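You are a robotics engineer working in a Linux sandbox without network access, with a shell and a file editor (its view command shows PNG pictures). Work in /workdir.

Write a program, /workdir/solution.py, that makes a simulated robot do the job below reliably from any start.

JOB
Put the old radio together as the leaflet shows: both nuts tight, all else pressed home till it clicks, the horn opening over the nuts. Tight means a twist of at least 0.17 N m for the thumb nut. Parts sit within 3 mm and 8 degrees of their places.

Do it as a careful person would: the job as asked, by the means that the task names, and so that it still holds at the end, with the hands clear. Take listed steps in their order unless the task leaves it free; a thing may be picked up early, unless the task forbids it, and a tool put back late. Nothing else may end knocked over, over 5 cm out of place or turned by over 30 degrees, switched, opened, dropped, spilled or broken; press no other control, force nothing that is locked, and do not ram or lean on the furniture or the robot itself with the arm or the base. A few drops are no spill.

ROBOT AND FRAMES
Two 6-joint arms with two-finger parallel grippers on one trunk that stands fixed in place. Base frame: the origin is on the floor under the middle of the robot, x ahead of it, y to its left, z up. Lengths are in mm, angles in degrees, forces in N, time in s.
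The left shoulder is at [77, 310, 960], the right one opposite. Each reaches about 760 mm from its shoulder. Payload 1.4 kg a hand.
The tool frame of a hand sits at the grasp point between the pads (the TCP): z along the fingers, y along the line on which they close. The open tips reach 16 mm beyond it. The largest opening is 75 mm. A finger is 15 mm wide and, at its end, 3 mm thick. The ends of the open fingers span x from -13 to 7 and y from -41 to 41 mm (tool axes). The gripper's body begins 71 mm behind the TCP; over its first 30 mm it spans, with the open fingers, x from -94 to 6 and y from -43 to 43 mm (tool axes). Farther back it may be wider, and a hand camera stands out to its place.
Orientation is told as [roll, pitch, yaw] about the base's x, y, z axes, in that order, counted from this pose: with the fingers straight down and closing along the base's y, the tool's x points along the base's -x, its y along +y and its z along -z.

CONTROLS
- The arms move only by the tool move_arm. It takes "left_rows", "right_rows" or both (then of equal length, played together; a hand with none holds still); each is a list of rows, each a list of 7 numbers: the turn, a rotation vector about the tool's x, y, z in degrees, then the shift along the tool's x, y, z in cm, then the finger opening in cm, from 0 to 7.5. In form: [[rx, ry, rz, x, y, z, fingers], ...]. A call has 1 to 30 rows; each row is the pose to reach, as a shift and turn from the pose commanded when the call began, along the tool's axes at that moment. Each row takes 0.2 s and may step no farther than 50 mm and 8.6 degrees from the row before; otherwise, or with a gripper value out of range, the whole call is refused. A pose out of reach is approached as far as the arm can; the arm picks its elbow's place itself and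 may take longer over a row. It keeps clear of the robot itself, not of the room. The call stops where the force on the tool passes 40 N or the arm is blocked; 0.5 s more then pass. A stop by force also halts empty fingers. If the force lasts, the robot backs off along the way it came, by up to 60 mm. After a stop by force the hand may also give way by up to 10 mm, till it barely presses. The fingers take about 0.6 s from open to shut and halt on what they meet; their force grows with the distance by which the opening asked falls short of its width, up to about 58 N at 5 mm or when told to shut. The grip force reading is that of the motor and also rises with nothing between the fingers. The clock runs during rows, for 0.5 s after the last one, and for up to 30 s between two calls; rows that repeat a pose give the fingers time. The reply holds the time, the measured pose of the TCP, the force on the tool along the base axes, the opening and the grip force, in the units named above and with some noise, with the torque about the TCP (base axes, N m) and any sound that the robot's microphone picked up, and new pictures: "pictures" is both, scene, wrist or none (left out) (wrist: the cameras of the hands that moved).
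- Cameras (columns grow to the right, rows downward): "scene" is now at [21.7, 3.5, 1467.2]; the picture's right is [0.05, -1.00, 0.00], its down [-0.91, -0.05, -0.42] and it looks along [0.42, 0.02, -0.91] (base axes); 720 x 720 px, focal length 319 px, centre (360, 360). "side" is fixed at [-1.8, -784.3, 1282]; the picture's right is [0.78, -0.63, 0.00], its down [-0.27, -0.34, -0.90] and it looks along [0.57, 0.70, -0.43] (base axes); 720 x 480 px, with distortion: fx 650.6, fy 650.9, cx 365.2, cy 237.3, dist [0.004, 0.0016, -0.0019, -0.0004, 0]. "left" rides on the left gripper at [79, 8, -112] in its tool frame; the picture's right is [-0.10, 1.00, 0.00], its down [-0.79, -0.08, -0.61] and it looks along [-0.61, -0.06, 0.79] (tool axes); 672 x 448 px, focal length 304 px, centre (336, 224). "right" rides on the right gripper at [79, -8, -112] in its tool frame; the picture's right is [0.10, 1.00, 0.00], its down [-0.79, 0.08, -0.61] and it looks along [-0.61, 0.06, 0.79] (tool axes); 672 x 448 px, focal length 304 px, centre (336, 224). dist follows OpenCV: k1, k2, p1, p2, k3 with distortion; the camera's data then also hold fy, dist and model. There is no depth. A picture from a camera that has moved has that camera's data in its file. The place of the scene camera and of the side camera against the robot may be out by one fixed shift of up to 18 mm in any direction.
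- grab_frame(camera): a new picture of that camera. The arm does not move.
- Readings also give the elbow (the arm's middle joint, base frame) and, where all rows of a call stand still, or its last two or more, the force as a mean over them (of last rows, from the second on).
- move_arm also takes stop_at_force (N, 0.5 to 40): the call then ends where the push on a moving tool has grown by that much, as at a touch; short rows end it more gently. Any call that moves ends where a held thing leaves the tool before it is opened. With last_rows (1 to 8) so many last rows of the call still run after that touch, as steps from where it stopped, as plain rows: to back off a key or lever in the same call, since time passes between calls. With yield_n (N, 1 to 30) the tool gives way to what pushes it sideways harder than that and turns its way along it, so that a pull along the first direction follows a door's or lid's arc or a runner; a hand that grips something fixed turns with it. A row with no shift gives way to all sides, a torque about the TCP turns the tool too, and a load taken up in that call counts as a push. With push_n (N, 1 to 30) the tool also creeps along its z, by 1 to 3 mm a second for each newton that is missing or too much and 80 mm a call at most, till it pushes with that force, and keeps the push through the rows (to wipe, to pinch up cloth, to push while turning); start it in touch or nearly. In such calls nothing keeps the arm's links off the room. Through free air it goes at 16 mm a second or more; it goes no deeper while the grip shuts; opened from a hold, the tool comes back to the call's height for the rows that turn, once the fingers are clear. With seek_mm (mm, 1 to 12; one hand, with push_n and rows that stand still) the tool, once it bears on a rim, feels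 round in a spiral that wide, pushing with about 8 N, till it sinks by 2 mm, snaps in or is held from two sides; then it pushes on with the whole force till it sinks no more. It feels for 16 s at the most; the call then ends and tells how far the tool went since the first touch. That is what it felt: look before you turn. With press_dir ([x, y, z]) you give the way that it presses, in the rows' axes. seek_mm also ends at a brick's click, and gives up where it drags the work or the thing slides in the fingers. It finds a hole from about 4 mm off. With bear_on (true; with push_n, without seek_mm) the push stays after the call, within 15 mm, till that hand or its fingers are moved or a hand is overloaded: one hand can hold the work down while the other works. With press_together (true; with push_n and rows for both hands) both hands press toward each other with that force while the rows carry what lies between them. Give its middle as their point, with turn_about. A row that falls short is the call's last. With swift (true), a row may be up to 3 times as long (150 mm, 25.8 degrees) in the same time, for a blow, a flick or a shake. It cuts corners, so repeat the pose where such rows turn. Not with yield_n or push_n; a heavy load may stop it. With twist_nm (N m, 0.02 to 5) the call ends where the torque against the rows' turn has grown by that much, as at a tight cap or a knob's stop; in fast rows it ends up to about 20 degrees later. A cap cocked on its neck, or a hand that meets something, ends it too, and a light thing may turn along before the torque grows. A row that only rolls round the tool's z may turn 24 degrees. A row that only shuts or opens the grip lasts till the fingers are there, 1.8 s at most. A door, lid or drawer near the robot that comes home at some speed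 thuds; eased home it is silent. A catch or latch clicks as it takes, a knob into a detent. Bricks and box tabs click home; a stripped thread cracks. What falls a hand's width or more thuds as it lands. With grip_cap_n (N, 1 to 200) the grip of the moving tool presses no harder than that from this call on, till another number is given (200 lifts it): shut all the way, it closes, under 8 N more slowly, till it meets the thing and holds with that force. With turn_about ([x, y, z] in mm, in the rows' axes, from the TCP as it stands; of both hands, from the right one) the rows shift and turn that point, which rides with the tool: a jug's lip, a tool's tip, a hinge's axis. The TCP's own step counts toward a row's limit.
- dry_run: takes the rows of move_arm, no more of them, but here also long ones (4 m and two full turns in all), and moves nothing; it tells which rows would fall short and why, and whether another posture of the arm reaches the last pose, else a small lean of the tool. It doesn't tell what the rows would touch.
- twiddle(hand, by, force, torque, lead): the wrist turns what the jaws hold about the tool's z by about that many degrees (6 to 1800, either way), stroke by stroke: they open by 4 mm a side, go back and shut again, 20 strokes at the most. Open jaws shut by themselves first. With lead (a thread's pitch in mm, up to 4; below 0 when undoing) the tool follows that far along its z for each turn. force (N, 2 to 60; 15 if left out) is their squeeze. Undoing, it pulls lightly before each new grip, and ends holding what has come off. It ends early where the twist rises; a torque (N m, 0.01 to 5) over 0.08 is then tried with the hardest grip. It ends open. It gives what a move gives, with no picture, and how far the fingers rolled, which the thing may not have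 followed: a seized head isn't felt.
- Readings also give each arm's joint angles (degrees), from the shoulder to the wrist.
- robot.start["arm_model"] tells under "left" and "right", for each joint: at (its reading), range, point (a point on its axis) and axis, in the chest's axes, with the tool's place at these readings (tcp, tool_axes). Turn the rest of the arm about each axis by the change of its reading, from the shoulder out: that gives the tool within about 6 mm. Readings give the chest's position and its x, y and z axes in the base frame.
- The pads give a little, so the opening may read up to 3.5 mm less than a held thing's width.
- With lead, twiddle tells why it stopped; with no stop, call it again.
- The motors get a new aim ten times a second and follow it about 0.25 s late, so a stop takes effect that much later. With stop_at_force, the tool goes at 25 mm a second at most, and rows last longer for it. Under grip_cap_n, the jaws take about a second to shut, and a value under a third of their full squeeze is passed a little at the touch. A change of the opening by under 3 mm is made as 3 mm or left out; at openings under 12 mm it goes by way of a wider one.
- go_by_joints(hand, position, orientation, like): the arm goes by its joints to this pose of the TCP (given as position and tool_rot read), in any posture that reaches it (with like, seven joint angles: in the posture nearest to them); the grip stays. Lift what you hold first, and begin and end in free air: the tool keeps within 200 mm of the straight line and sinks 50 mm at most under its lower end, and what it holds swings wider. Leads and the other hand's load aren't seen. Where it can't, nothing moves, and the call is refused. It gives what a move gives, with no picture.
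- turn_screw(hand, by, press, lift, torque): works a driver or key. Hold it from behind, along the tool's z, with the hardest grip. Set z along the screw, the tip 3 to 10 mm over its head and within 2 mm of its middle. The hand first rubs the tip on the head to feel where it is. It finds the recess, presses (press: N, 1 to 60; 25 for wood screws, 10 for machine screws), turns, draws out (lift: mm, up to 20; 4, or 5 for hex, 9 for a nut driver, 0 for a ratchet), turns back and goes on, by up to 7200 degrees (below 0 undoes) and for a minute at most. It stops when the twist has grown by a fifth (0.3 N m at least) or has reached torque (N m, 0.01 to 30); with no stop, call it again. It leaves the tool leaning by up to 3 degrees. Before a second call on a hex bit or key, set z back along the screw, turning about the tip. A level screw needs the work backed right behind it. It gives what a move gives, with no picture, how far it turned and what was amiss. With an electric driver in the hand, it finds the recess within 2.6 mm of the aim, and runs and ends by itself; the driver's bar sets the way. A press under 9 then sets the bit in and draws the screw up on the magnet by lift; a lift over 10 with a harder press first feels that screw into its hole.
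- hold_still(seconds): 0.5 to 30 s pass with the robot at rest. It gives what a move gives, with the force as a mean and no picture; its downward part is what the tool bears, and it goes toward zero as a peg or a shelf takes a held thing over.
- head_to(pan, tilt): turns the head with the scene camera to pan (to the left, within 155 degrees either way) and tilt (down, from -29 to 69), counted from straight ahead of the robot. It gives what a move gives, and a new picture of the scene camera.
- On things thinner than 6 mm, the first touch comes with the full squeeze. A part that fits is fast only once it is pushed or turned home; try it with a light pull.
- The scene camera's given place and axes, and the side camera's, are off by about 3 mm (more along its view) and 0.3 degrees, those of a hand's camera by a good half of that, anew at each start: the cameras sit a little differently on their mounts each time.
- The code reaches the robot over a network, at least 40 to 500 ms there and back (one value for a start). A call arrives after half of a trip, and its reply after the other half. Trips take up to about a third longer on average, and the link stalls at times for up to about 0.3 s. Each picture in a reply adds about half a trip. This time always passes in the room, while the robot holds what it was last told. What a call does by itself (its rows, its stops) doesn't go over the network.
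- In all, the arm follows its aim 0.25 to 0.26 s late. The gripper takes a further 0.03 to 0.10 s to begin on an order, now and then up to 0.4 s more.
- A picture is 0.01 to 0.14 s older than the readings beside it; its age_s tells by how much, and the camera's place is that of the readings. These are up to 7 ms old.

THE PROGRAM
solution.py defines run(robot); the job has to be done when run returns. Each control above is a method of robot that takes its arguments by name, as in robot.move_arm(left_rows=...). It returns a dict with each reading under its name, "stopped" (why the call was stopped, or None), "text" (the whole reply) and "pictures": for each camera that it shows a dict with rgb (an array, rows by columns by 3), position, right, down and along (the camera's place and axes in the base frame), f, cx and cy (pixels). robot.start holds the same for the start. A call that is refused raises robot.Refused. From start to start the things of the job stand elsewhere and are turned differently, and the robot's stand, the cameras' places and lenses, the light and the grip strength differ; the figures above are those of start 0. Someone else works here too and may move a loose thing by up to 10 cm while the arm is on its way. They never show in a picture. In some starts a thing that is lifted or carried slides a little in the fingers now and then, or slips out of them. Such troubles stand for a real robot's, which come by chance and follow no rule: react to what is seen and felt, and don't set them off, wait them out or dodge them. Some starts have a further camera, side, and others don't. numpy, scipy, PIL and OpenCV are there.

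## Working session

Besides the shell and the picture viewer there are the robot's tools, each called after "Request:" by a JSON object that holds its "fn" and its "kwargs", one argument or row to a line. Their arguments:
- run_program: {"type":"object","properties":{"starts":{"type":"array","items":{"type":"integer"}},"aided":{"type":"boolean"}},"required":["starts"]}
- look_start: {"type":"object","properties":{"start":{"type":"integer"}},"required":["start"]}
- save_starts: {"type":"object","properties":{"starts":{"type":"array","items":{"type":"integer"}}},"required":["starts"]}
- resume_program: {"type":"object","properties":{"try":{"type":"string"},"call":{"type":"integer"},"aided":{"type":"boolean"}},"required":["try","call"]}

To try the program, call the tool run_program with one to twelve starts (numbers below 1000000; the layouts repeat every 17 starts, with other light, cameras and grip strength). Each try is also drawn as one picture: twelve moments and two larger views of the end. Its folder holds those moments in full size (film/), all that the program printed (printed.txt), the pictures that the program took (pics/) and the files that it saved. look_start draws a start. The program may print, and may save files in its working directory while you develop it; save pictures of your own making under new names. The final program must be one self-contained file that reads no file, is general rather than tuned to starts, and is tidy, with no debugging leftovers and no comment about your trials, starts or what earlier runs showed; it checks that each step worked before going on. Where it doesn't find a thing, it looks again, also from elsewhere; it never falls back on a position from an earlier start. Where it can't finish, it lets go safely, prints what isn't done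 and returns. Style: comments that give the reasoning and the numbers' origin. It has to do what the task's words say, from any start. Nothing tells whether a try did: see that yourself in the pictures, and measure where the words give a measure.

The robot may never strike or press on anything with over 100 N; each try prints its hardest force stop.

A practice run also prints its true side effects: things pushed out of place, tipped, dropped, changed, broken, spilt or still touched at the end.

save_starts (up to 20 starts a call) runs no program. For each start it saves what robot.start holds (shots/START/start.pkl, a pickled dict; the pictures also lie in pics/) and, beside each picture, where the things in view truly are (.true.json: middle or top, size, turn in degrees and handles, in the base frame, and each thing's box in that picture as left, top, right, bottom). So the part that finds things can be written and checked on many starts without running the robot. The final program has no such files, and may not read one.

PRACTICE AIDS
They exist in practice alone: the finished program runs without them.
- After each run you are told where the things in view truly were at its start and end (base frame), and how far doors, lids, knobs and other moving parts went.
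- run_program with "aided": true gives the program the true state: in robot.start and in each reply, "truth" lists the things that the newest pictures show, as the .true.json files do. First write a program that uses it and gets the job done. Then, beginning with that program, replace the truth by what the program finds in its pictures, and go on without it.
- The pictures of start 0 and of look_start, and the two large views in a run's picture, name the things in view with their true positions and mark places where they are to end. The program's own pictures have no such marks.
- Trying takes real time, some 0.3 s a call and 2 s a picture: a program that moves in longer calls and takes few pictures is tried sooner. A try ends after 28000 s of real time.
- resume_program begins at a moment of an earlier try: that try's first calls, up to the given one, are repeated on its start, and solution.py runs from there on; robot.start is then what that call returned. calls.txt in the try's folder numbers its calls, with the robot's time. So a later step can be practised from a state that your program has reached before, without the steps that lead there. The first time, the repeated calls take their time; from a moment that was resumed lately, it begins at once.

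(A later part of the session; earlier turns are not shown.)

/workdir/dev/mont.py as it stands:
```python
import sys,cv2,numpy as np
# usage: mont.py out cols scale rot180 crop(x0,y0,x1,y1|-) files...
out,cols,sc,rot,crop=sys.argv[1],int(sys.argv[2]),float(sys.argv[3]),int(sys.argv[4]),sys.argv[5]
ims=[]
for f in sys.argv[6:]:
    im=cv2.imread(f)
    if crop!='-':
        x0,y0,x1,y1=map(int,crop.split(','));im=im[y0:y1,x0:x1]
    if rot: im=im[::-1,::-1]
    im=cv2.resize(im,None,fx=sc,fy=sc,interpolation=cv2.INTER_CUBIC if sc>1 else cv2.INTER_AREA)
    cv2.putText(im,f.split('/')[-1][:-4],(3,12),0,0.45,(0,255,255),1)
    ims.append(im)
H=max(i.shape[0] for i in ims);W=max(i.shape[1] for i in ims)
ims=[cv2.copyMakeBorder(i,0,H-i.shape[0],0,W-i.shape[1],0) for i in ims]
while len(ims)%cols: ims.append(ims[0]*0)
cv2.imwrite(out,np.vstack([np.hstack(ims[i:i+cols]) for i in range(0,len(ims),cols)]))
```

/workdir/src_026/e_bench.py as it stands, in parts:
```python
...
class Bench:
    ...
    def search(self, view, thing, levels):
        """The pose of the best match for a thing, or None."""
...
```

Request:
{"fn": "run_program", "kwargs": {
  "starts": [50,52,62,65,67,53,54,51],
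  "aided": false
}}

```text
start 50: the program ran to its end; ended at 1709 s after 717 calls; force stops 0; side effects: none; picture: runs/026_start50/film.png
truly, at the start (base frame, mm): radio cabinet middle [535.0, 10.0, 779.0], turned -90.0 degrees; brass link middle [373.0, -64.0, 749.0], turned -95.0 degrees; thumb nut middle [360.0, -232.0, 748.0], turned -17.0 degrees; thumb nut middle [459.0, -304.0, 748.0], turned -122.0 degrees; radio knob middle [466.0, -221.0, 751.0], turned 19.0 degrees; radio knob middle [407.0, -364.0, 751.0], turned -7.0 degrees; radio valve middle [602.0, 311.0, 757.0], turned -122.0 degrees; radio valve middle [472.0, 453.0, 757.0], turned 110.0 degrees; radio valve middle [568.0, 423.0, 757.0], turned -32.0 degrees; radio valve middle [378.0, 101.0, 757.0], turned 50.0 degrees; tuning coil middle [346.0, 339.0, 748.0], turned -90.0 degrees; tuning coil middle [387.0, 178.0, 748.0], turned 177.0 degrees; speaker horn middle [570.0, -282.0, 841.0], turned -101.0 degrees; coil holder middle [420.0, 295.0, 750.0], turned -90.0 degrees
truly, at the end (base frame, mm): radio cabinet middle [535.0, 10.0, 779.0], turned -90.0 degrees; brass link middle [492.0, -107.0, 817.0], turned -90.0 degrees; thumb nut middle [492.0, -78.0, 819.0], turned 81.0 degrees; thumb nut middle [492.0, -136.0, 819.0], turned -97.0 degrees; radio knob middle [493.0, 45.0, 816.0], turned 86.0 degrees; radio knob middle [492.0, -20.0, 816.0], turned 34.0 degrees; radio valve middle [577.0, 145.0, 836.0], turned 121.0 degrees; radio valve middle [577.0, 85.0, 836.0], turned -173.0 degrees; radio valve middle [578.0, 25.0, 836.0], turned 176.0 degrees; radio valve middle [576.0, -35.0, 836.0], turned 177.0 degrees; tuning coil middle [493.0, 150.0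, 831.0], turned 90.0 degrees; tuning coil middle [493.0, 102.0, 831.0], turned 91.0 degrees; speaker horn middle [580.0, -112.0, 893.0], turned -89.0 degrees; coil holder middle [420.0, 295.0, 750.0], turned -90.0 degrees
silver valve: it slipped out of the fingers

start 52: the program ran to its end; ended at 1605 s after 711 calls; force stops 0; side effects: none; picture: runs/026_start52/film.png
truly, at the start (base frame, mm): radio cabinet middle [535.0, -40.0, 779.0], turned -90.0 degrees; brass link middle [376.0, -220.0, 749.0], turned 138.0 degrees; thumb nut middle [429.0, -310.0, 748.0], turned 24.0 degrees; thumb nut middle [374.0, -372.0, 748.0], turned -30.0 degrees; radio knob middle [439.0, -378.0, 751.0], turned -9.0 degrees; radio knob middle [534.0, -460.0, 751.0], turned 21.0 degrees; radio valve middle [549.0, 323.0, 756.0], turned -124.0 degrees; radio valve middle [609.0, 372.0, 756.0], turned -42.0 degrees; radio valve middle [545.0, 163.0, 757.0], turned -115.0 degrees; radio valve middle [329.0, 203.0, 757.0], turned -101.0 degrees; tuning coil middle [380.0, 21.0, 748.0], turned -112.0 degrees; tuning coil middle [509.0, 214.0, 758.0], turned -113.0 degrees; speaker horn middle [564.0, -332.0, 841.0], turned -118.0 degrees; coil holder middle [430.0, 240.0, 750.0], turned -80.0 degrees
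truly, at the end (base frame, mm): radio cabinet middle [535.0, -41.0, 779.0], turned -90.0 degrees; brass link middle [492.0, -158.0, 817.0], turned 90.0 degrees; thumb nut middle [492.0, -187.0, 819.0], turned 77.0 degrees; thumb nut middle [492.0, -129.0, 819.0], turned 2.0 degrees; radio knob middle [493.0, -6.0, 816.0], turned 12.0 degrees; radio knob middle [493.0, -71.0, 816.0], turned 124.0 degrees; radio valve middle [577.0, 93.0, 836.0], turned 125.0 degrees; radio valve middle [577.0, -85.0, 836.0], turned -178.0 degrees; radio valve middle [578.0, -25.0, 836.0], turned -78.0 degrees; radio valve middle [577.0, 35.0, 836.0], turned -164.0 degrees; tuning coil middle [493.0, 99.0, 831.0], turned 90.0 degrees; tuning coil middle [493.0, 51.0, 831.0], turned -89.0 degrees; speaker horn middle [580.0, -163.0, 893.0], turned -92.0 degrees
thumb nut: it slipped out of the fingers
thumb nut: the fingers did not close on it as they should

start 62: the program ran to its end; ended at 2049 s after 812 calls; force stops 0; side effects: vr nut1 on the floor; picture: runs/026_start62/film.png
truly, at the start (base frame, mm): radio cabinet middle [585.0, 60.0, 779.0], turned -90.0 degrees; brass link middle [567.0, -196.0, 749.0], turned 160.0 degrees; thumb nut middle [415.0, 57.0, 748.0], turned 31.0 degrees; thumb nut middle [440.0, -65.0, 748.0], turned -102.0 degrees; radio knob middle [431.0, -249.0, 751.0], turned -61.0 degrees; radio knob middle [388.0, -160.0, 751.0], turned -99.0 degrees; radio valve middle [379.0, 325.0, 757.0], turned -15.0 degrees; radio valve middle [441.0, 491.0, 757.0], turned 163.0 degrees; radio valve middle [432.0, 125.0, 756.0], turned -159.0 degrees; radio valve middle [625.0, 311.0, 757.0], turned 108.0 degrees; tuning coil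 middle [468.0, 239.0, 755.0], turned 61.0 degrees; tuning coil middle [434.0, 191.0, 748.0], turned -118.0 degrees; speaker horn middle [608.0, -344.0, 789.0], turned 0.0 degrees; coil holder middle [470.0, 345.0, 750.0], turned -90.0 degrees
truly, at the end (base frame, mm): radio cabinet middle [584.0, 60.0, 779.0], turned -91.0 degrees; brass link middle [540.0, -57.0, 817.0], turned 89.0 degrees; thumb nut middle [541.0, -27.0, 819.0], turned -72.0 degrees; thumb nut middle [523.0, 332.0, 8.0], turned -33.0 degrees; radio knob middle [542.0, 96.0, 816.0], turned -71.0 degrees; radio knob middle [541.0, 31.0, 816.0], turned -57.0 degrees; radio valve middle [627.0, 195.0, 836.0], turned 106.0 degrees; radio valve middle [626.0, 135.0, 836.0], turned -166.0 degrees; radio valve middle [626.0, 75.0, 836.0], turned -160.0 degrees; radio valve middle [625.0, 15.0, 836.0], turned 128.0 degrees; tuning coil middle [543.0, 201.0, 831.0], turned 89.0 degrees; tuning coil middle [543.0, 153.0, 831.0], turned 89.0 degrees; speaker horn middle [628.0, -62.0, 893.0], turned -91.0 degrees; coil holder middle [470.0, 345.0, 750.0], turned -90.0 degrees
thumb nut: it slipped out of the fingers
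thumb nut: it is not to be found
thumb nut: it is not to be found
thumb nut: it is not to be found
thumb nut: it is not to be found

start 65: the program ran to its end; ended at 1662 s after 687 calls; force stops 0; side effects: none; picture: runs/026_start65/film.png
truly, at the start (base frame, mm): radio cabinet middle [535.0, 60.0, 779.0], turned -90.0 degrees; brass link middle [466.0, -184.0, 749.0], turned -38.0 degrees; thumb nut middle [375.0, -333.0, 748.0], turned 59.0 degrees; thumb nut middle [361.0, 0.0, 748.0], turned 175.0 degrees; radio knob middle [368.0, 91.0, 751.0], turned -123.0 degrees; radio knob middle [363.0, -108.0, 751.0], turned 122.0 degrees; radio valve middle [607.0, 350.0, 756.0], turned -15.0 degrees; radio valve middle [488.0, 470.0, 757.0], turned 90.0 degrees; radio valve middle [367.0, 208.0, 757.0], turned -129.0 degrees; radio valve middle [600.0, 276.0, 756.0], turned -58.0 degrees; tuning coil middle [322.0, 324.0, 748.0], turned 76.0 degrees; tuning coil middle [517.0, 388.0, 748.0], turned 1.0 degrees; speaker horn middle [532.0, -257.0, 789.0], turned 27.0 degrees; coil holder middle [434.0, 338.0, 750.0], turned -78.0 degrees
truly, at the end (base frame, mm): radio cabinet middle [534.0, 60.0, 779.0], turned -90.0 degrees; brass link middle [491.0, -57.0, 817.0], turned -90.0 degrees; thumb nut middle [492.0, -28.0, 819.0], turned -159.0 degrees; thumb nut middle [492.0, -86.0, 819.0], turned -146.0 degrees; radio knob middle [493.0, 95.0, 816.0], turned -124.0 degrees; radio knob middle [492.0, 30.0, 816.0], turned 117.0 degrees; radio valve middle [577.0, 195.0, 836.0], turned 80.0 degrees; radio valve middle [577.0, 136.0, 836.0], turned -165.0 degrees; radio valve middle [578.0, 76.0, 836.0], turned -165.0 degrees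; radio valve middle [576.0, 16.0, 836.0], turned -128.0 degrees; tuning coil middle [493.0, 200.0, 831.0], turned 90.0 degrees; tuning coil middle [493.0, 152.0, 831.0], turned 90.0 degrees; speaker horn middle [580.0, -62.0, 893.0], turned -90.0 degrees; coil holder middle [434.0, 338.0, 750.0], turned -77.0 degrees

start 67: the program ran to its end; ended at 1850 s after 858 calls; force stops 0; side effects: none; picture: runs/026_start67/film.png
truly, at the start (base frame, mm): radio cabinet middle [535.0, 10.0, 779.0], turned -90.0 degrees; brass link middle [373.0, -64.0, 749.0], turned -95.0 degrees; thumb nut middle [360.0, -232.0, 748.0], turned -17.0 degrees; thumb nut middle [459.0, -304.0, 748.0], turned -122.0 degrees; radio knob middle [466.0, -221.0, 751.0], turned 19.0 degrees; radio knob middle [407.0, -364.0, 751.0], turned -7.0 degrees; radio valve middle [602.0, 311.0, 757.0], turned -122.0 degrees; radio valve middle [472.0, 453.0, 757.0], turned 110.0 degrees; radio valve middle [568.0, 423.0, 757.0], turned -32.0 degrees; radio valve middle [378.0, 101.0, 757.0], turned 50.0 degrees; tuning coil middle [346.0, 339.0, 748.0], turned -90.0 degrees; tuning coil middle [387.0, 178.0, 748.0], turned 177.0 degrees; speaker horn middle [570.0, -282.0, 841.0], turned -101.0 degrees; coil holder middle [420.0, 295.0, 750.0], turned -90.0 degrees
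truly, at the end (base frame, mm): radio cabinet middle [534.0, 10.0, 779.0], turned -90.0 degrees; brass link middle [491.0, -108.0, 817.0], turned -91.0 degrees; thumb nut middle [491.0, -78.0, 819.0], turned 22.0 degrees; thumb nut middle [491.0, -136.0, 819.0], turned 46.0 degrees; radio knob middle [492.0, 45.0, 816.0], turned 92.0 degrees; radio knob middle [492.0, -20.0, 816.0], turned 58.0 degrees; radio valve middle [577.0, 144.0, 836.0], turned 115.0 degrees; radio valve middle [577.0, 85.0, 836.0], turned -153.0 degrees; radio valve middle [577.0, 25.0, 836.0], turned 161.0 degrees; radio valve middle [575.0, -35.0, 836.0], turned 177.0 degrees; tuning coil middle [493.0, 150.0, 831.0], turned 89.0 degrees; tuning coil middle [493.0, 102.0, 831.0], turned 90.0 degrees; speaker horn middle [579.0, -112.0, 893.0], turned -88.0 degrees; coil holder middle [420.0, 295.0, 750.0], turned -90.0 degrees
thumb nut: it is not where it was
green coil: it did not find its hole

start 53: the program ran to its end; ended at 5583 s after 2189 calls; force stops 3, the hardest at 40 N; side effects: none; picture: runs/026_start53/film.png
truly, at the start (base frame, mm): radio cabinet middle [533.0, 34.0, 779.0], turned 88.0 degrees; brass link middle [384.0, -111.0, 749.0], turned 39.0 degrees; thumb nut middle [364.0, -177.0, 748.0], turned 101.0 degrees; thumb nut middle [439.0, -265.0, 748.0], turned 51.0 degrees; radio knob middle [376.0, 38.0, 751.0], turned -134.0 degrees; radio knob middle [388.0, -280.0, 751.0], turned -3.0 degrees; radio valve middle [608.0, 280.0, 783.0], turned -76.0 degrees; radio valve middle [515.0, 278.0, 757.0], turned -178.0 degrees; radio valve middle [372.0, 204.0, 757.0], turned 175.0 degrees; radio valve middle [555.0, 408.0, 757.0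], turned -122.0 degrees; tuning coil middle [358.0, 345.0, 748.0], turned -98.0 degrees; tuning coil middle [394.0, 123.0, 748.0], turned -24.0 degrees; speaker horn middle [583.0, -358.0, 789.0], turned 175.0 degrees; coil holder middle [420.0, 295.0, 750.0], turned -90.0 degrees
truly, at the end (base frame, mm): radio cabinet middle [437.0, -70.0, 791.0], turned 112.0 degrees; brass link middle [434.0, 51.0, 837.0], turned 112.0 degrees; thumb nut middle [455.0, 165.0, 748.0], turned 73.0 degrees; thumb nut middle [474.0, 8.0, 829.0], turned 74.0 degrees; radio knob middle [381.0, 40.0, 751.0], turned -132.0 degrees; radio knob middle [375.0, -274.0, 751.0], turned -54.0 degrees; radio valve middle [449.0, -215.0, 837.0], turned -104.0 degrees; radio valve middle [427.0, -159.0, 842.0], turned -72.0 degrees; radio valve middle [406.0, -104.0, 846.0], turned 106.0 degrees; radio valve middle [508.0, 185.0, 757.0], turned 31.0 degrees; tuning coil middle [358.0, 345.0, 748.0], turned -98.0 degrees; tuning coil middle [511.0, -144.0, 836.0], turned -68.0 degrees; speaker horn middle [574.0, 197.0, 788.0], turned -170.0 degrees; coil holder middle [420.0, 297.0, 750.0], turned -91.0 degrees
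o hand can take it as it lies
brown knob: it is not where it was
brown knob: it is not where it was
brown knob: it is not where it was
brown knob: it is not where it was
brown knob: it is not where it was
brown knob: it is not where it was
brown knob: no hand can take it as it lies
cream knob: its place is not to be seen
cream knob: its place is not to be seen
cream knob: its place is not to be seen
cream knob: its place is not to be seen
cream knob: its place is not to be seen
cream knob: its place is not to be seen
cream knob: its place is not to be seen
cream knob: its place is not to be seen
cream knob: its place is not to be seen
cream knob: its place is not to be seen
cream knob: the fingers did not close on it as they should
cream knob: its place is not to be seen
cream knob: its place is not to be seen
red valve: its place is not to be seen
red valve: its place is not to be seen
silver valve: its place is not to be seen
silver valve: its place is not to be seen
silver valve: its place is not to be seen
silver valve: its place is not to be seen
silver valve: its place is not to be seen
gold valve: its place is not to be seen
gold valve: its place is not to be seen
gold valve: its place is not to be seen
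gold valve: its place is not to be seen
silver valve: its place is not to be seen
silver valve: its place is not to be seen
silver valve: its place is not to be seen
silver valve: its place is not to be seen
silver valve: its place is not to be seen
silver valve: its place is not to be seen
silver valve: its place is not to be seen
silver valve: its place is not to be seen
silver valve: its place is not to be seen
silver valve: its place is not to be seen
silver valve: it sits so in the fingers that they would hit the radio
silver valve: its place is not to be seen
silver valve: its place is not to be seen
green coil: no hand can take it as it lies
green coil: no hand can take it as it lies
green coil: no hand can take it as it lies
green coil: no hand can take it as it lies
green coil: no hand can take it as it lies
horn: its place is not to be seen
horn: its place is not to be seen
horn: its plug is not to be seen
horn: its place is not to be seen
horn: its place is not to be seen
horn: its place is not to be seen
horn: its place is not to be seen
horn: its place is not to be seen
horn: its place is not to be seen
horn: its place is not to be seen
horn: its place is not to be seen
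horn: its place is not to be seen
horn: its place is not to be seen

start 54: the program ran to its end; ended at 1321 s after 574 calls; force stops 0; side effects: none; picture: runs/026_start54/film.png
truly, at the start (base frame, mm): radio cabinet middle [536.0, -20.0, 779.0], turned -90.0 degrees; brass link middle [448.0, -253.0, 749.0], turned 37.0 degrees; thumb nut middle [381.0, -201.0, 748.0], turned -16.0 degrees; thumb nut middle [452.0, -355.0, 748.0], turned 131.0 degrees; radio knob middle [371.0, -67.0, 751.0], turned -130.0 degrees; radio knob middle [379.0, -287.0, 751.0], turned -81.0 degrees; radio valve middle [570.0, 262.0, 757.0], turned 27.0 degrees; radio valve middle [515.0, 448.0, 757.0], turned 11.0 degrees; radio valve middle [395.0, 144.0, 757.0], turned 96.0 degrees; radio valve middle [316.0, 277.0, 757.0], turned 48.0 degrees; tuning coil middle [492.0, 365.0, 748.0], turned 143.0 degrees; tuning coil middle [489.0, 262.0, 748.0], turned 139.0 degrees; speaker horn middle [555.0, -338.0, 841.0], turned -97.0 degrees; coil holder middle [420.0, 295.0, 750.0], turned -90.0 degrees
truly, at the end (base frame, mm): radio cabinet middle [535.0, -20.0, 779.0], turned -91.0 degrees; brass link middle [491.0, -136.0, 817.0], turned 89.0 degrees; thumb nut middle [381.0, -201.0, 748.0], turned -16.0 degrees; thumb nut middle [491.0, -108.0, 819.0], turned -53.0 degrees; radio knob middle [493.0, 15.0, 816.0], turned -50.0 degrees; radio knob middle [492.0, -50.0, 816.0], turned -24.0 degrees; radio valve middle [579.0, 114.0, 836.0], turned 91.0 degrees; radio valve middle [578.0, 55.0, 836.0], turned -165.0 degrees; radio valve middle [578.0, -6.0, 836.0], turned 179.0 degrees; radio valve middle [576.0, -65.0, 836.0], turned 178.0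 degrees; tuning coil middle [495.0, 120.0, 831.0], turned 90.0 degrees; tuning coil middle [494.0, 72.0, 831.0], turned 88.0 degrees; speaker horn middle [579.0, -143.0, 893.0], turned -91.0 degrees; coil holder middle [420.0, 295.0, 750.0], turned -90.0 degrees
thumb nut: no hand's camera gets a view of it
thumb nut: no hand's camera gets a view of it
thumb nut: no hand's camera gets a view of it
thumb nut: no hand's camera gets a view of it
thumb nut: no hand's camera gets a view of it

start 51: the program ran to its end; ended at 2122 s after 838 calls; force stops 0; side effects: none; picture: runs/026_start51/film.png
truly, at the start (base frame, mm): radio cabinet middle [585.0, -40.0, 779.0], turned -90.0 degrees; brass link middle [391.0, -93.0, 749.0], turned -123.0 degrees; thumb nut middle [465.0, -296.0, 748.0], turned -105.0 degrees; thumb nut middle [455.0, -129.0, 748.0], turned 172.0 degrees; radio knob middle [400.0, -244.0, 751.0], turned 43.0 degrees; radio knob middle [491.0, -396.0, 751.0], turned 81.0 degrees; radio valve middle [426.0, 37.0, 757.0], turned 109.0 degrees; radio valve middle [632.0, 289.0, 757.0], turned -32.0 degrees; radio valve middle [557.0, 378.0, 757.0], turned 47.0 degrees; radio valve middle [466.0, 395.0, 757.0], turned 8.0 degrees; tuning coil middle [643.0, 210.0, 748.0], turned 50.0 degrees; tuning coil middle [432.0, 139.0, 748.0], turned -152.0 degrees; speaker horn middle [619.0, -394.0, 789.0], turned 13.0 degrees; coil holder middle [470.0, 245.0, 750.0], turned -90.0 degrees
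truly, at the end (base frame, mm): radio cabinet middle [585.0, -40.0, 779.0], turned -90.0 degrees; brass link middle [543.0, -158.0, 817.0], turned -90.0 degrees; thumb nut middle [543.0, -186.0, 819.0], turned -75.0 degrees; thumb nut middle [543.0, -128.0, 819.0], turned 153.0 degrees; radio knob middle [543.0, -5.0, 816.0], turned 109.0 degrees; radio knob middle [543.0, -70.0, 816.0], turned 137.0 degrees; radio valve middle [628.0, 94.0, 836.0], turned 157.0 degrees; radio valve middle [628.0, -85.0, 836.0], turned -151.0 degrees; radio valve middle [628.0, -25.0, 836.0], turned -138.0 degrees; radio valve middle [627.0, 35.0, 836.0], turned 154.0 degrees; tuning coil middle [543.0, 100.0, 831.0], turned 91.0 degrees; tuning coil middle [543.0, 52.0, 831.0], turned -90.0 degrees; speaker horn middle [631.0, -162.0, 893.0], turned -89.0 degrees
blue coil: it slipped out of the fingers
blue coil: it slipped out of the fingers
```

```bash
cd /workdir; grep -n -E "SETBACK|STOPPED|RESULT|PLAN|survey|STEP" runs/026_start53/log.txt | cut -c1-200 | head -50
```

```text
2:  24.5 survey #1 cabinet [531.7  30.8 813. ] [ -0.   -0.  178.2] []
46: 120.8 STEP 0 link
47: 127.7 survey #16 cabinet [531.7  30.8 813. ] [ -0.   -0.  178.2] []
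62: 135.3 PLAN link L grip 23 at [-0.   1.2 21.6] z [0.0, -0.34, -0.94] cost 3.2 take 1.2 put 2.0 final
111: 192.8 RESULT 0 True
112: 192.8 STEP 1 thumb nut
113: 199.1 survey #57 cabinet [531.7  30.8 813. ] [ -0.   -0.  178.2] []
128: 205.4 PLAN thumb nut R grip 13 at [-6.3  0.  18.6] z [0.77, -0.0, -0.64] cost 17.2 take 5.3 put 11.9 final
193: 278.8   SETBACK it sits so in the fingers that they would hit the radio
204: 291.9   call 86 STOPPED stopped in row 3 (right hand): the force on the tool passed its limit at 40 N (the readings are from after the stop); the commanded pose is now the measured one
205: 291.9   SETBACK the arm was stopped on its way
217: 303.5   call 89 STOPPED stopped in row 3 (right hand): the force on the tool passed its limit at 40 N (the readings are from after the stop); the commanded pose is now the measured one
218: 303.5   SETBACK the arm was stopped on its way
229: 312.8   call 92 STOPPED stopped in row 4 (right hand): the force on the tool passed its limit at 40 N (the readings are from after the stop); the commanded pose is now the measured one
230: 312.8   SETBACK the arm was stopped on its way
252: 338.3   call 97 STOPPED stopped in row 6 (right hand): the force on the tool changed by as much as was asked; the commanded pose now lies on the row's line, as far along as the tool got
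253: 344.5   call 98 STOPPED stopped in row 5 (right hand): the force on the tool changed by as much as was asked; the commanded pose now lies on the row's line, as far along as the tool got
255: 360.7 survey #158 cabinet [440.2 -79.5 813. ] [   0.     0.  -158.9] ['thumb nut']
316: 387.2 survey #217 cabinet [440.2 -79.5 813. ] [   0.     0.  -158.9] ['thumb nut']
317: 392.2 survey #218 cabinet [440.2 -79.5 813. ] [   0.     0.  -158.9] ['thumb nut']
434: 474.2   SETBACK it is not to be found
435: 474.2 RESULT 1 False
436: 474.2 STEP 2 thumb nut
437: 481.3 survey #325 cabinet [440.2 -79.5 813. ] [   0.     0.  -158.9] []
446: 487.9 PLAN thumb nut R grip 16 at [-2.1  0.  20.8] z [0.34, -0.0, -0.94] cost 8.6 take 4.7 put 3.8 final
452: 500.6   SETBACK the fingers met something
453: 509.5 survey #334 cabinet [440.2 -79.5 813. ] [   0.     0.  -158.9] []
462: 515.8 PLAN thumb nut L grip 15 at [-3.6  0.  20.3] z [0.5, -0.0, -0.87] cost 7.5 take 3.2 put 4.3 final
471: 535.8   SETBACK the fingers met something
472: 546.3 survey #345 cabinet [440.2 -79.5 813. ] [   0.     0.  -158.9] []
485: 552.1 PLAN thumb nut R grip 16 at [-2.1  0.  20.8] z [0.34, -0.0, -0.94] cost 8.1 take 1.2 put 3.8 final
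490: 558.7   SETBACK the fingers met something
491: 566.5 survey #358 cabinet [440.2 -79.5 813. ] [   0.     0.  -158.9] []
500: 573.5 PLAN thumb nut L grip 15 at [-3.6  0.  20.3] z [0.5, -0.0, -0.87] cost 10.1 take 2.8 put 4.3 final
522: 611.7   SETBACK its place is not to be seen
545: 640.9 survey #397 cabinet [440.2 -79.5 813. ] [   0.     0.  -158.9] []
557: 647.2 PLAN thumb nut L grip 18 at [ 1. -0. 21.] z [0.0, -0.0, -1.0] cost 7.1 take 1.1 put 4.5 final
576: 666.8   SETBACK its place is not to be seen
582: 697.3 survey #421 cabinet [440.2 -79.5 813. ] [   0.     0.  -158.9] []
594: 705.0 PLAN thumb nut L grip 16 at [-2.1  0.  20.8] z [0.34, -0.0, -0.94] cost 9.6 take 1.4 put 3.3 final
606: 732.3   SETBACK its place is not to be seen
612: 764.6 survey #438 cabinet [440.2 -79.5 813. ] [   0.     0.  -158.9] []
627: 771.2 PLAN thumb nut L grip 18 at [ 1. -0. 21.] z [0.0, -0.0, -1.0] cost 11.2 take 1.1 put 4.5 final
639: 793.2   SETBACK its place is not to be seen
645: 825.3 survey #458 cabinet [440.2 -79.5 813. ] [   0.     0.  -158.9] []
661: 832.9 PLAN thumb nut L grip 20 at [ 4.  -0.  20.1] z [-0.34, 0.0, -0.94] cost 12.8 take 1.5 put 8.0 final
672: 852.7   SETBACK its place is not to be seen
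686: 877.2 survey #486 cabinet [440.2 -79.5 813. ] [   0.     0.  -158.9] []
695: 882.8 PLAN thumb nut L grip 21 at [ 5.4 -0.  19.3] z [-0.5, 0.0, -0.87] cost 13.9 take 1.5 put 8.4 final
707: 897.8   SETBACK its place is not to be seen
```

View /workdir/runs/026_start53/film.png

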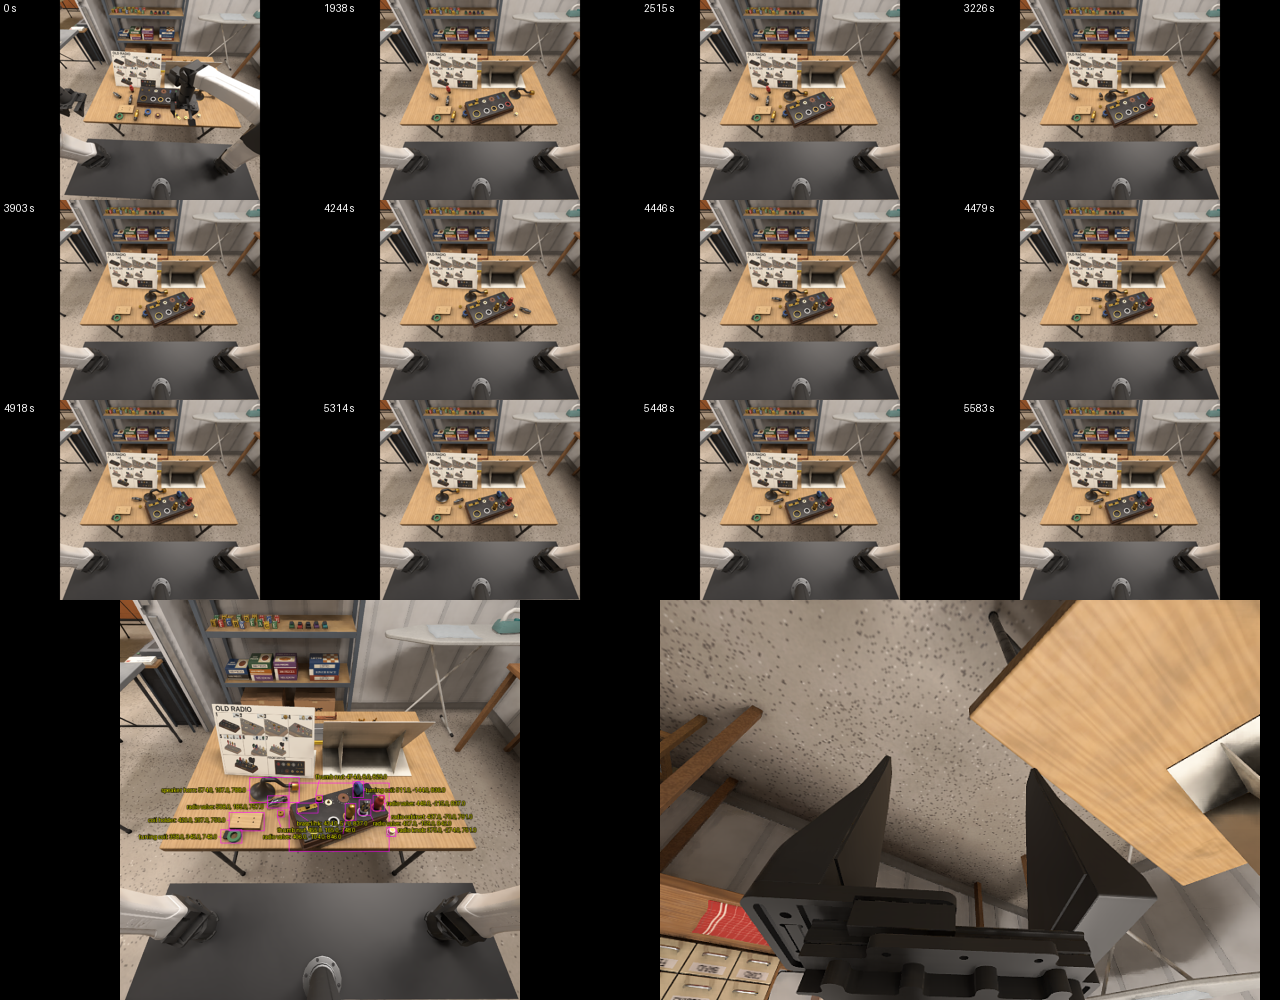

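```bash
cd /workdir; sed -n 128,255p runs/026_start53/log.txt | cut -c1-215 | grep -v -E "look|socket|held #"
```

```text
 205.4 PLAN thumb nut R grip 13 at [-6.3  0.  18.6] z [0.77, -0.0, -0.64] cost 17.2 take 5.3 put 11.9 final
 210.5    loose #71 0.91 [ 433.6 -269.1  748.9] z [-0.0, 0.01, 1.0]
 210.5   take thumb nut [ 0.6 -0.1 -0.8] [ 0.2  0.2 -0.2]
 212.3   at grip thumb nut [-0.2  2.1 -0.2] [-0.2 -0.2  0.2] -0.24 [-1.8 -0.1  2.2]
 213.6   gripped right gap 22.4 thumb nut 24.80
 226.0   line up right gap 22.4 [-4.6 -2.7  8.1] [-0.6  2.2 -0. ] [2.7 1.6 1.8] [ 0.1 -0.4 -0.1]
 232.9   line up right gap 22.4 [-0.4  4.6 -5.7] [ 0.3  1.7 -0. ] [ 2.  -0.4  3.3] [-0.  -0.5  0.1]
 239.5   nudged [ 0.6 -0.6 -1.6] [-0.7  4.1  0. ]
 240.1   line up right gap 22.4 [ 1.  -0.3  1.6] [-0.2  1.3 -0. ] [ 2.  -0.6  2.4] [ 0.  -0.5 -0. ]
 240.1   lined up: tilt 53 eye [ 64.3 127.1  38.1] gap 22.4
 240.1 STATE lined1 call 74
 249.1     push (4.5,) -> [-1.2 -1.4  4.9] turn [-0.6 -0.  -0.1] F [5.0, 4.3, 1.3] T [0.02, -0.05, -0.02] lag [-0.1  0.5 -0.1  4.3 -0.1  0.3] 
 255.2     push ('turned', 46) -> [-3.3 -0.6  4.7] turn [ -0.6   0.8 -43.9] F [3.0, 0.5, 1.1] T [-0.15, -0.02, 0.05] lag [ 0.1  0.6 -0.3  3.7 -0.1  0.6] 
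 258.4     push ('pulled', np.float64(4.455324413310905)) -> [-2.1 -0.5  9.2] turn [ -0.1   0.5 -43.2] F [12.0, 11.1, -7.5] T [-0.22, -0.02, -0.09] lag [ 0.1  0.3 -1.9  2.3 -0.4  0.6] 
 267.8   line up right gap 22.0 [-0.7 -1.9 -6.8] [-1.   1.6 -0. ] [-0.8  2.1  4.5] [-0.  -0.7 -0. ]
 278.8   line up right gap 22.0 [-4.5 -0.1 -6.1] [-0.7  2.6  0. ] [-2.3  5.2  4.7] [ 0.1 -0.7  0.7]
 278.8   SETBACK it sits so in the fingers that they would hit the radio
 291.9   call 86 STOPPED stopped in row 3 (right hand): the force on the tool passed its limit at 40 N (the readings are from after the stop); the commanded pose is now the measured one
 291.9   SETBACK the arm was stopped on its way
 297.5   nudged [-2.6  0.4  0.5] [ -0.3 -13.6  -0.9]
 303.5   call 89 STOPPED stopped in row 3 (right hand): the force on the tool passed its limit at 40 N (the readings are from after the stop); the commanded pose is now the measured one
 303.5   SETBACK the arm was stopped on its way
 312.8   call 92 STOPPED stopped in row 4 (right hand): the force on the tool passed its limit at 40 N (the readings are from after the stop); the commanded pose is now the measured one
 312.8   SETBACK the arm was stopped on its way
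 318.5   nudged [ 6.8  0.9 -1.6] [  2.2 -17.1  -0.2]
 330.7   slid [ 0.6  1.4 -0.3] [8.2 8.5 0.3]
 338.3   call 97 STOPPED stopped in row 6 (right hand): the force on the tool changed by as much as was asked; the commanded pose now lies on the row's line, as far along as the tool got
 344.5   call 98 STOPPED stopped in row 5 (right hand): the force on the tool changed by as much as was asked; the commanded pose now lies on the row's line, as far along as the tool got
 344.5   laid right gap 23.6 [317.5 226.9  39.7] [ 12.6 -17.7   3.6] [0. 0. 0. 0. 0. 0.]
 360.7 survey #158 cabinet [440.2 -79.5 813. ] [   0.     0.  -158.9] ['thumb nut']
```

```bash
cd /workdir; grep -n -E "SETBACK|STOPPED|RESULT|PLAN|survey|STEP" runs/026_start54/log.txt | cut -c1-200 | sed -n 1,32p; echo;  grep -n -E "SETBACK|STOPPED|RESULT|PLAN|survey|STEP" runs/026_start62/log.txt | cut -c1-200 | sed -n 1,36p
```

```text
2:  37.5 survey #1 cabinet [540.3 -27.3 815.2] [ 0.  -0.  -0.4] []
46: 130.0 STEP 0 link
47: 139.8 survey #16 cabinet [540.3 -27.3 815.2] [ 0.  -0.  -0.4] []
63: 147.2 PLAN link R grip 9 at [ 0.4 -0.  21.7] z [0.17, -0.0, -0.98] cost 3.1 take 2.1 put 1.0 final
137: 235.9 RESULT 0 True
138: 235.9 STEP 1 thumb nut
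139: 246.7 survey #70 cabinet [540.3 -27.3 815.2] [ 0.  -0.  -0.4] []
148: 252.4 PLAN thumb nut R grip 20 at [ 4.  -0.  20.1] z [-0.34, 0.0, -0.94] cost 10.1 take 2.0 put 8.1 final
206: 384.2 PLAN thumb nut R grip 16 at [-2.1  0.  20.8] z [0.34, -0.0, -0.94] cost 3.3 take 3.3 put 3.3 final
254: 770.6   call 192 STOPPED stopped in row 3 (right hand): the torque grew by the amount asked; the commanded pose is now the measured one
261: 786.3   call 198 STOPPED stopped in row 3 (right hand): the torque grew by the amount asked; the commanded pose is now the measured one
273: 816.4 RESULT 1 True
274: 816.4 STEP 2 thumb nut
275: 825.7 survey #107 cabinet [540.3 -27.3 815.2] [ 0.  -0.  -0.4] []
327: 847.9 survey #157 cabinet [540.3 -27.3 815.2] [ 0.  -0.  -0.4] []
353: 857.2   SETBACK no hand's camera gets a view of it
354: 867.8 survey #182 cabinet [540.3 -27.3 815.2] [ 0.  -0.  -0.4] []
355: 867.9   SETBACK no hand's camera gets a view of it
356: 875.3 survey #183 cabinet [540.3 -27.3 815.2] [ 0.  -0.  -0.4] []
357: 875.4   SETBACK no hand's camera gets a view of it
358: 882.6 survey #184 cabinet [540.3 -27.3 815.2] [ 0.  -0.  -0.4] []
359: 882.6   SETBACK no hand's camera gets a view of it
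360: 889.7 survey #185 cabinet [540.3 -27.3 815.2] [ 0.  -0.  -0.4] []
361: 889.8   SETBACK no hand's camera gets a view of it
362: 889.8 RESULT 2 False
363: 889.8 STEP 3 brown knob
364: 896.4 survey #186 cabinet [540.3 -27.3 815.2] [ 0.  -0.  -0.4] []
371: 904.2 PLAN brown knob L grip 8 at [-1.2  0.  23.1] z [0.34, -0.0, -0.94] cost 2.5 take 1.0 put 1.6 final
442: 988.7 RESULT 3 True
443: 988.7 STEP 4 cream knob
444: 999.2 survey #235 cabinet [540.3 -27.3 815.2] [ 0.  -0.  -0.4] []
455:1005.9 PLAN cream knob R grip 11 at [-1.2  0.  23.1] z [0.34, -0.0, -0.94] cost 2.5 take 1.0 put 1.5 final

2:  35.1 survey #1 cabinet [592.7  60.1 813.1] [ 0.  -0.   0.1] []
46: 128.7 STEP 0 link
47: 139.4 survey #16 cabinet [592.7  60.1 813.1] [ 0.  -0.   0.1] []
59: 146.2 PLAN link R grip 23 at [-0.   1.2 21.6] z [0.0, -0.34, -0.94] cost 2.9 take 1.4 put 1.6 final
108: 203.1 RESULT 0 True
109: 203.1 STEP 1 thumb nut
110: 212.8 survey #54 cabinet [592.7  60.1 813.1] [ 0.  -0.   0.1] []
120: 220.6 PLAN thumb nut R grip 15 at [-3.6  0.  20.3] z [0.5, -0.0, -0.87] cost 9.5 take 1.7 put 7.8 final
202: 360.6 PLAN thumb nut R grip 15 at [-3.6  0.  20.3] z [0.5, -0.0, -0.87] cost 7.8 take 7.8 put 7.8 final
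250: 629.2   call 175 STOPPED stopped in row 7 (right hand): the torque grew by the amount asked; the commanded pose is now the measured one
283: 790.7   call 223 STOPPED stopped in row 6 (right hand): the torque grew by the amount asked; the commanded pose is now the measured one
299: 848.5   call 244 STOPPED stopped in row 8 (right hand): the torque grew by the amount asked; the commanded pose is now the measured one
316: 921.4   call 267 STOPPED stopped in row 7 (right hand): the torque grew by the amount asked; the commanded pose is now the measured one
337:1022.4   call 297 STOPPED stopped in row 9 (right hand): the torque grew by the amount asked; the commanded pose is now the measured one
352:1092.0   call 318 STOPPED stopped in row 11 (right hand): the torque grew by the amount asked; the commanded pose is now the measured one
362:1128.0   call 331 STOPPED stopped in row 2 (right hand): the torque grew by the amount asked; the commanded pose is now the measured one
373:1155.0 RESULT 1 True
374:1155.0 STEP 2 thumb nut
375:1164.0 survey #129 cabinet [591.3  60.5 813.1] [ 0.   0.  -0.5] []
384:1170.4 PLAN thumb nut R grip 16 at [-2.1  0.  20.8] z [0.34, -0.0, -0.94] cost 5.3 take 1.4 put 3.9 final
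393:1188.3   call 358 STOPPED stopped in row 6 (right hand): the held thing left the tool; the commanded pose is now the measured one
394:1188.3   SETBACK it slipped out of the fingers
395:1197.2 survey #139 cabinet [591.3  60.5 813.1] [ 0.   0.  -0.5] ['thumb nut']
396:1204.0 survey #140 cabinet [591.3  60.5 813.1] [ 0.   0.  -0.5] ['thumb nut']
397:1210.5 survey #141 cabinet [591.3  60.5 813.1] [ 0.   0.  -0.5] ['thumb nut']
405:1265.4   SETBACK it is not to be found
406:1273.1 survey #142 cabinet [591.3  60.5 813.1] [ 0.   0.  -0.5] ['thumb nut']
407:1279.5 survey #143 cabinet [591.3  60.5 813.1] [ 0.   0.  -0.5] ['thumb nut']
408:1286.0 survey #144 cabinet [591.3  60.5 813.1] [ 0.   0.  -0.5] ['thumb nut']
480:1356.1   SETBACK it is not to be found
481:1363.1 survey #207 cabinet [591.3  60.5 813.1] [ 0.   0.  -0.5] ['thumb nut']
482:1369.6 survey #208 cabinet [591.3  60.5 813.1] [ 0.   0.  -0.5] ['thumb nut']
483:1375.9 survey #209 cabinet [591.3  60.5 813.1] [ 0.   0.  -0.5] ['thumb nut']
643:1476.2   SETBACK it is not to be found
644:1489.5 survey #358 cabinet [591.3  60.5 813.1] [ 0.   0.  -0.5] ['thumb nut']
645:1497.2 survey #359 cabinet [591.3  60.5 813.1] [ 0.   0.  -0.5] ['thumb nut']
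```

```bash
cd /workdir; grep -h -B12 "'pulled'" runs/019_*/log.txt runs/02[3-6]_*/log.txt >/dev/null; python - <<'EOF'
import glob,re
for f in sorted(glob.glob('/workdir/runs/019_*/log.txt')+glob.glob('/workdir/runs/02[3-6]_*/log.txt')):
    L=open(f).read().split('\n');n=0
    for i,l in enumerate(L):
        if 'lined up: tilt' in l: tilt=l.split('tilt')[1].split()[0]
        if "'pulled'" in l:
            n+=1
            if '53' in f and n>1: continue
            g=lambda l:(re.search(r'-> (\[[^\]]*\])',l)[1],re.search(r'F (\[[^\]]*\])',l)[1])
            d=float(re.search(r'float64\(([-\d.]+)',l)[1]);turned=re.search(r"'turned', (\d+)",L[i-1])[1]
            print(f[14:25],'t',tilt,'sw',turned,'z',g(L[i-2])[0].split()[-1][:-1],g(L[i-1])[0].split()[-1][:-1],'pull %.1f'%d,'F',g(l)[1],'BIT' if d<3.8 else '')
EOF
```

```text
019_start34 t 20 sw 181 z 6.6 6.3 pull 2.1 F [-10.0, -4.6, -10.0] BIT
019_start34 t 21 sw 181 z 6.9 6.6 pull 2.8 F [-3.7, -1.8, -10.6] BIT
019_start35 t 20 sw 181 z 7.4 7.1 pull 2.8 F [-11.3, -5.2, -14.5] BIT
019_start35 t 20 sw 136 z 7.3 6.5 pull 3.1 F [-3.7, -1.3, -11.5] BIT
019_start36 t 51 sw 136 z 6.2 3.9 pull 2.8 F [-7.6, -1.2, -7.2] BIT
019_start36 t 19 sw 91 z 10.2 7.6 pull 1.8 F [-8.6, -0.3, -13.8] BIT
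019_start37 t 11 sw 181 z   pull 9.4 F [-0.7, 0.3, -2.5] 
019_start37 t 11 sw 181 z 6.4 5.7 pull 2.1 F [-8.5, -4.1, -9.1] BIT
019_start37 t 40 sw 136 z 6.3 6.2 pull 2.7 F [-4.5, -4.0, -9.9] BIT
023_start44 t 21 sw 181 z 7.4 7.3 pull 2.7 F [-8.5, -4.5, -11.4] BIT
023_start44 t 0 sw 181 z 7.8  pull 2.7 F [-0.7, 0.5, -10.6] BIT
023_start45 t 31 sw 91 z 9.1  pull 7.4 F [-1.4, -1.8, -1.1] 
023_start45 t 31 sw 91 z 8.7 8.9 pull 6.1 F [3.5, 1.6, -2.0] 
023_start45 t 31 sw 91 z 8.7  pull 7.4 F [-2.5, -1.6, -1.0] 
023_start45 t 31 sw 91 z 8.8 8.9 pull 5.4 F [1.5, 1.1, -1.0] 
023_start45 t 31 sw 91 z 8.7 8.8 pull 7.0 F [5.2, 3.6, -1.5] 
023_start45 t 32 sw 91 z 8.2 7.4 pull 3.4 F [-5.0, -4.0, -11.4] BIT
023_start45 t 20 sw 136 z 6.8 6.1 pull 3.0 F [-10.7, -7.0, -10.4] BIT
023_start46 t 21 sw 181 z 7.3 6.9 pull 2.4 F [-7.3, -3.4, -12.1] BIT
023_start46 t 21 sw 181 z 8.7 7.4 pull 2.5 F [-6.4, -2.0, -12.4] BIT
023_start47 t 20 sw 181 z 6.5 5.7 pull 2.6 F [-9.7, 5.2, -12.0] BIT
023_start47 t 21 sw 136 z  8.5 pull 2.0 F [-6.6, -4.1, -11.7] BIT
024_start55 t 20 sw 181 z  6.7 pull 2.8 F [-13.8, -3.5, -13.1] BIT
024_start55 t 21 sw 181 z  7.6 pull 2.6 F [1.9, 0.5, -7.6] BIT
024_start56 t 20 sw 181 z 6.6  pull 2.4 F [0.6, 0.5, -8.9] BIT
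024_start56 t 20 sw 181 z 7.8 6.6 pull 1.9 F [-1.0, 0.1, -5.6] BIT
024_start57 t 21 sw 181 z 8.1 6.9 pull 2.6 F [-2.3, -2.9, -13.1] BIT
024_start57 t 20 sw 136 z 7.3 6.8 pull 2.3 F [-7.8, -2.8, -12.3] BIT
024_start58 t 20 sw 91 z 5.5 5.5 pull 1.2 F [-9.4, -5.5, -9.6] BIT
024_start58 t 29 sw 136 z 7.6 7.2 pull 2.7 F [9.7, 4.3, -6.4] BIT
025_start48 t 20 sw 181 z 7.1 6.7 pull 2.6 F [9.3, 6.8, -5.6] BIT
025_start48 t 21 sw 181 z 7.3 7.2 pull 2.4 F [0.0, 0.0, -8.3] BIT
025_start49 t 21 sw 181 z 7.9 7.7 pull 1.7 F [-8.0, -8.8, -12.8] BIT
025_start49 t 21 sw 181 z  7.6 pull 2.5 F [-8.6, -5.9, -11.5] BIT
025_start59 t 20 sw 136 z 5.5 5.7 pull 2.3 F [-5.0, -3.2, -9.8] BIT
025_start59 t 21 sw 181 z 7.6 7.5 pull 1.8 F [-2.1, -0.1, -8.8] BIT
025_start60 t 20 sw 181 z 7.4  pull 2.4 F [-6.7, -2.9, -10.1] BIT
025_start60 t 20 sw 136 z 6.7 6.9 pull 2.7 F [9.7, 5.1, -7.8] BIT
026_start50 t 10 sw 181 z 7.3 6.9 pull 2.2 F [-7.5, -3.7, -13.1] BIT
026_start50 t 31 sw 91 z 5.7 6.1 pull 2.6 F [1.4, -0.6, -6.5] BIT
026_start51 t 20 sw 136 z  5.3 pull 2.6 F [9.2, 3.9, -5.6] BIT
026_start51 t 21 sw 181 z 8.2  pull 3.2 F [-8.8, -3.0, -13.0] BIT
026_start52 t 2 sw 181 z 7.7 6.6 pull 2.2 F [5.6, 2.1, -7.5] BIT
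026_start52 t 20 sw 136 z 6.7 6.2 pull 2.6 F [-6.1, -2.7, -11.5] BIT
026_start53 t 53 sw 46 z 4.9 4.7 pull 4.5 F [12.0, 11.1, -7.5] 
026_start54 t 27 sw 46 z 6.8 6.7 pull 6.9 F [2.4, 1.2, -1.7] 
026_start54 t 27 sw 46 z 7.1 7.5 pull 7.6 F [-2.3, -2.5, -1.8] 
026_start54 t 26 sw 46 z 7.4 6.6 pull 2.9 F [4.2, 2.2, -4.9] BIT
026_start62 t 30 sw 91 z 7.9 7.6 pull 8.6 F [-2.9, -1.9, -2.0] 
026_start62 t 30 sw 91 z 8.4 8.1 pull 5.5 F [-0.2, -1.0, -2.8] 
026_start62 t 31 sw 91 z 9.1 7.6 pull 3.2 F [-6.4, -5.1, -11.5] BIT
026_start65 t 20 sw 181 z 8.2 7.5 pull 2.5 F [-7.9, -6.2, -9.6] BIT
026_start65 t 21 sw 181 z  6.9 pull 2.4 F [-6.7, -4.9, -12.6] BIT
026_start67 t 19 sw 136 z 6.7 6.8 pull 1.8 F [-8.7, -4.5, -10.3] BIT
026_start67 t 0 sw 136 z 8.8 7.6 pull 2.3 F [-9.8, -3.0, -8.9] BIT
```

```bash
cd /workdir; sed -n 384,394p runs/026_start62/log.txt | cut -c1-200; for c in 356 357 358; do grep -A19 "^=== $c " runs/026_start62/replies.txt | grep -E "===|^t:|right_(position|tool_rot)|heard|sound" | tr '\n' ' '; echo; done; sed -n 274,356p runs/026_start54/log.txt | cut -c1-130 | awk '!/loose/ || $4>0.55'; python dev/mont.py v/a.png 1 1 0 - runs/026_start54/o/0070_survey.jpg runs/026_start54/o/0107_survey.jpg
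```

```text
1170.4 PLAN thumb nut R grip 16 at [-2.1  0.  20.8] z [0.34, -0.0, -0.94] cost 5.3 take 1.4 put 3.9 final
1175.6    look 352
1175.7    loose #137 0.99 [445.9 -63.9 749.1] z [-0.0, -0.0, 1.0]
1175.7   take thumb nut [-1.   0.5  0.3] [ 0.1  0.1 -0. ]
1177.6   at grip thumb nut [1.5 0.8 0.4] [ 0.  -0.   0.1] 0.93 [-3.7 -1.2  1.3]
1178.7   at grip thumb nut [ 1.  -0.6 -0.3] [-0.   0.4  0.2] 0.06 [-1.6 -0.5  1. ]
1180.0   gripped right gap 23.0 thumb nut 24.80
1185.1    look 357
1185.2    held #138 0.91 56.01 [445.6 -64.1 783.3] z [-0.01, -0.0, 1.0]
1188.3   call 358 STOPPED stopped in row 6 (right hand): the held thing left the tool; the commanded pose is now the measured one
1188.3   SETBACK it slipped out of the fingers
=== 356 move_arm {'right_rows': 5} t: 830.4 right_position: [436.2, -58.2, 800.4] right_tool_rot: [2.2, -23.1, 16.8] 
=== 357 grab_frame {'camera': 'right'} === 358 move_arm {'right_rows': 13} t: 834.0 right_position: [525.9, -48.7, 908.3] right_tool_rot: [-5.9, -29.7, 53.3] 
=== 358 move_arm {'right_rows': 13} t: 834.0 right_position: [525.9, -48.7, 908.3] right_tool_rot: [-5.9, -29.7, 53.3] 
 816.4 STEP 2 thumb nut
 825.7 survey #107 cabinet [540.3 -27.3 815.2] [ 0.  -0.  -0.4] []
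 830.6    look 218
 830.8    loose #108 0.82 338.78 1.00 [613.6 276.7 762.4] z [-0.89, -0.45, 0.09]
 830.9    loose #109 0.93 362.65 0.80 [614.4 274.3 758.4] z [-0.89, -0.43, 0.13]
 836.9    look 220
 837.1    loose #133 0.93 331.97 1.00 [614.4 278.  761.8] z [-0.89, -0.45, 0.09]
 847.9 survey #157 cabinet [540.3 -27.3 815.2] [ 0.  -0.  -0.4] []
 854.5    look 224
 854.8    loose #158 0.98 313.15 0.00 [ 548.7 -346.   750.6] z [-0.0, 0.01, 1.0]
 855.6    loose #164 0.57 24.92 0.02 [ 540.4 -338.8  754.6] z [-0.45, -0.42, 0.79]
 857.2   SETBACK no hand's camera gets a view of it
 867.8 survey #182 cabinet [540.3 -27.3 815.2] [ 0.  -0.  -0.4] []
 867.9   SETBACK no hand's camera gets a view of it
 875.3 survey #183 cabinet [540.3 -27.3 815.2] [ 0.  -0.  -0.4] []
```

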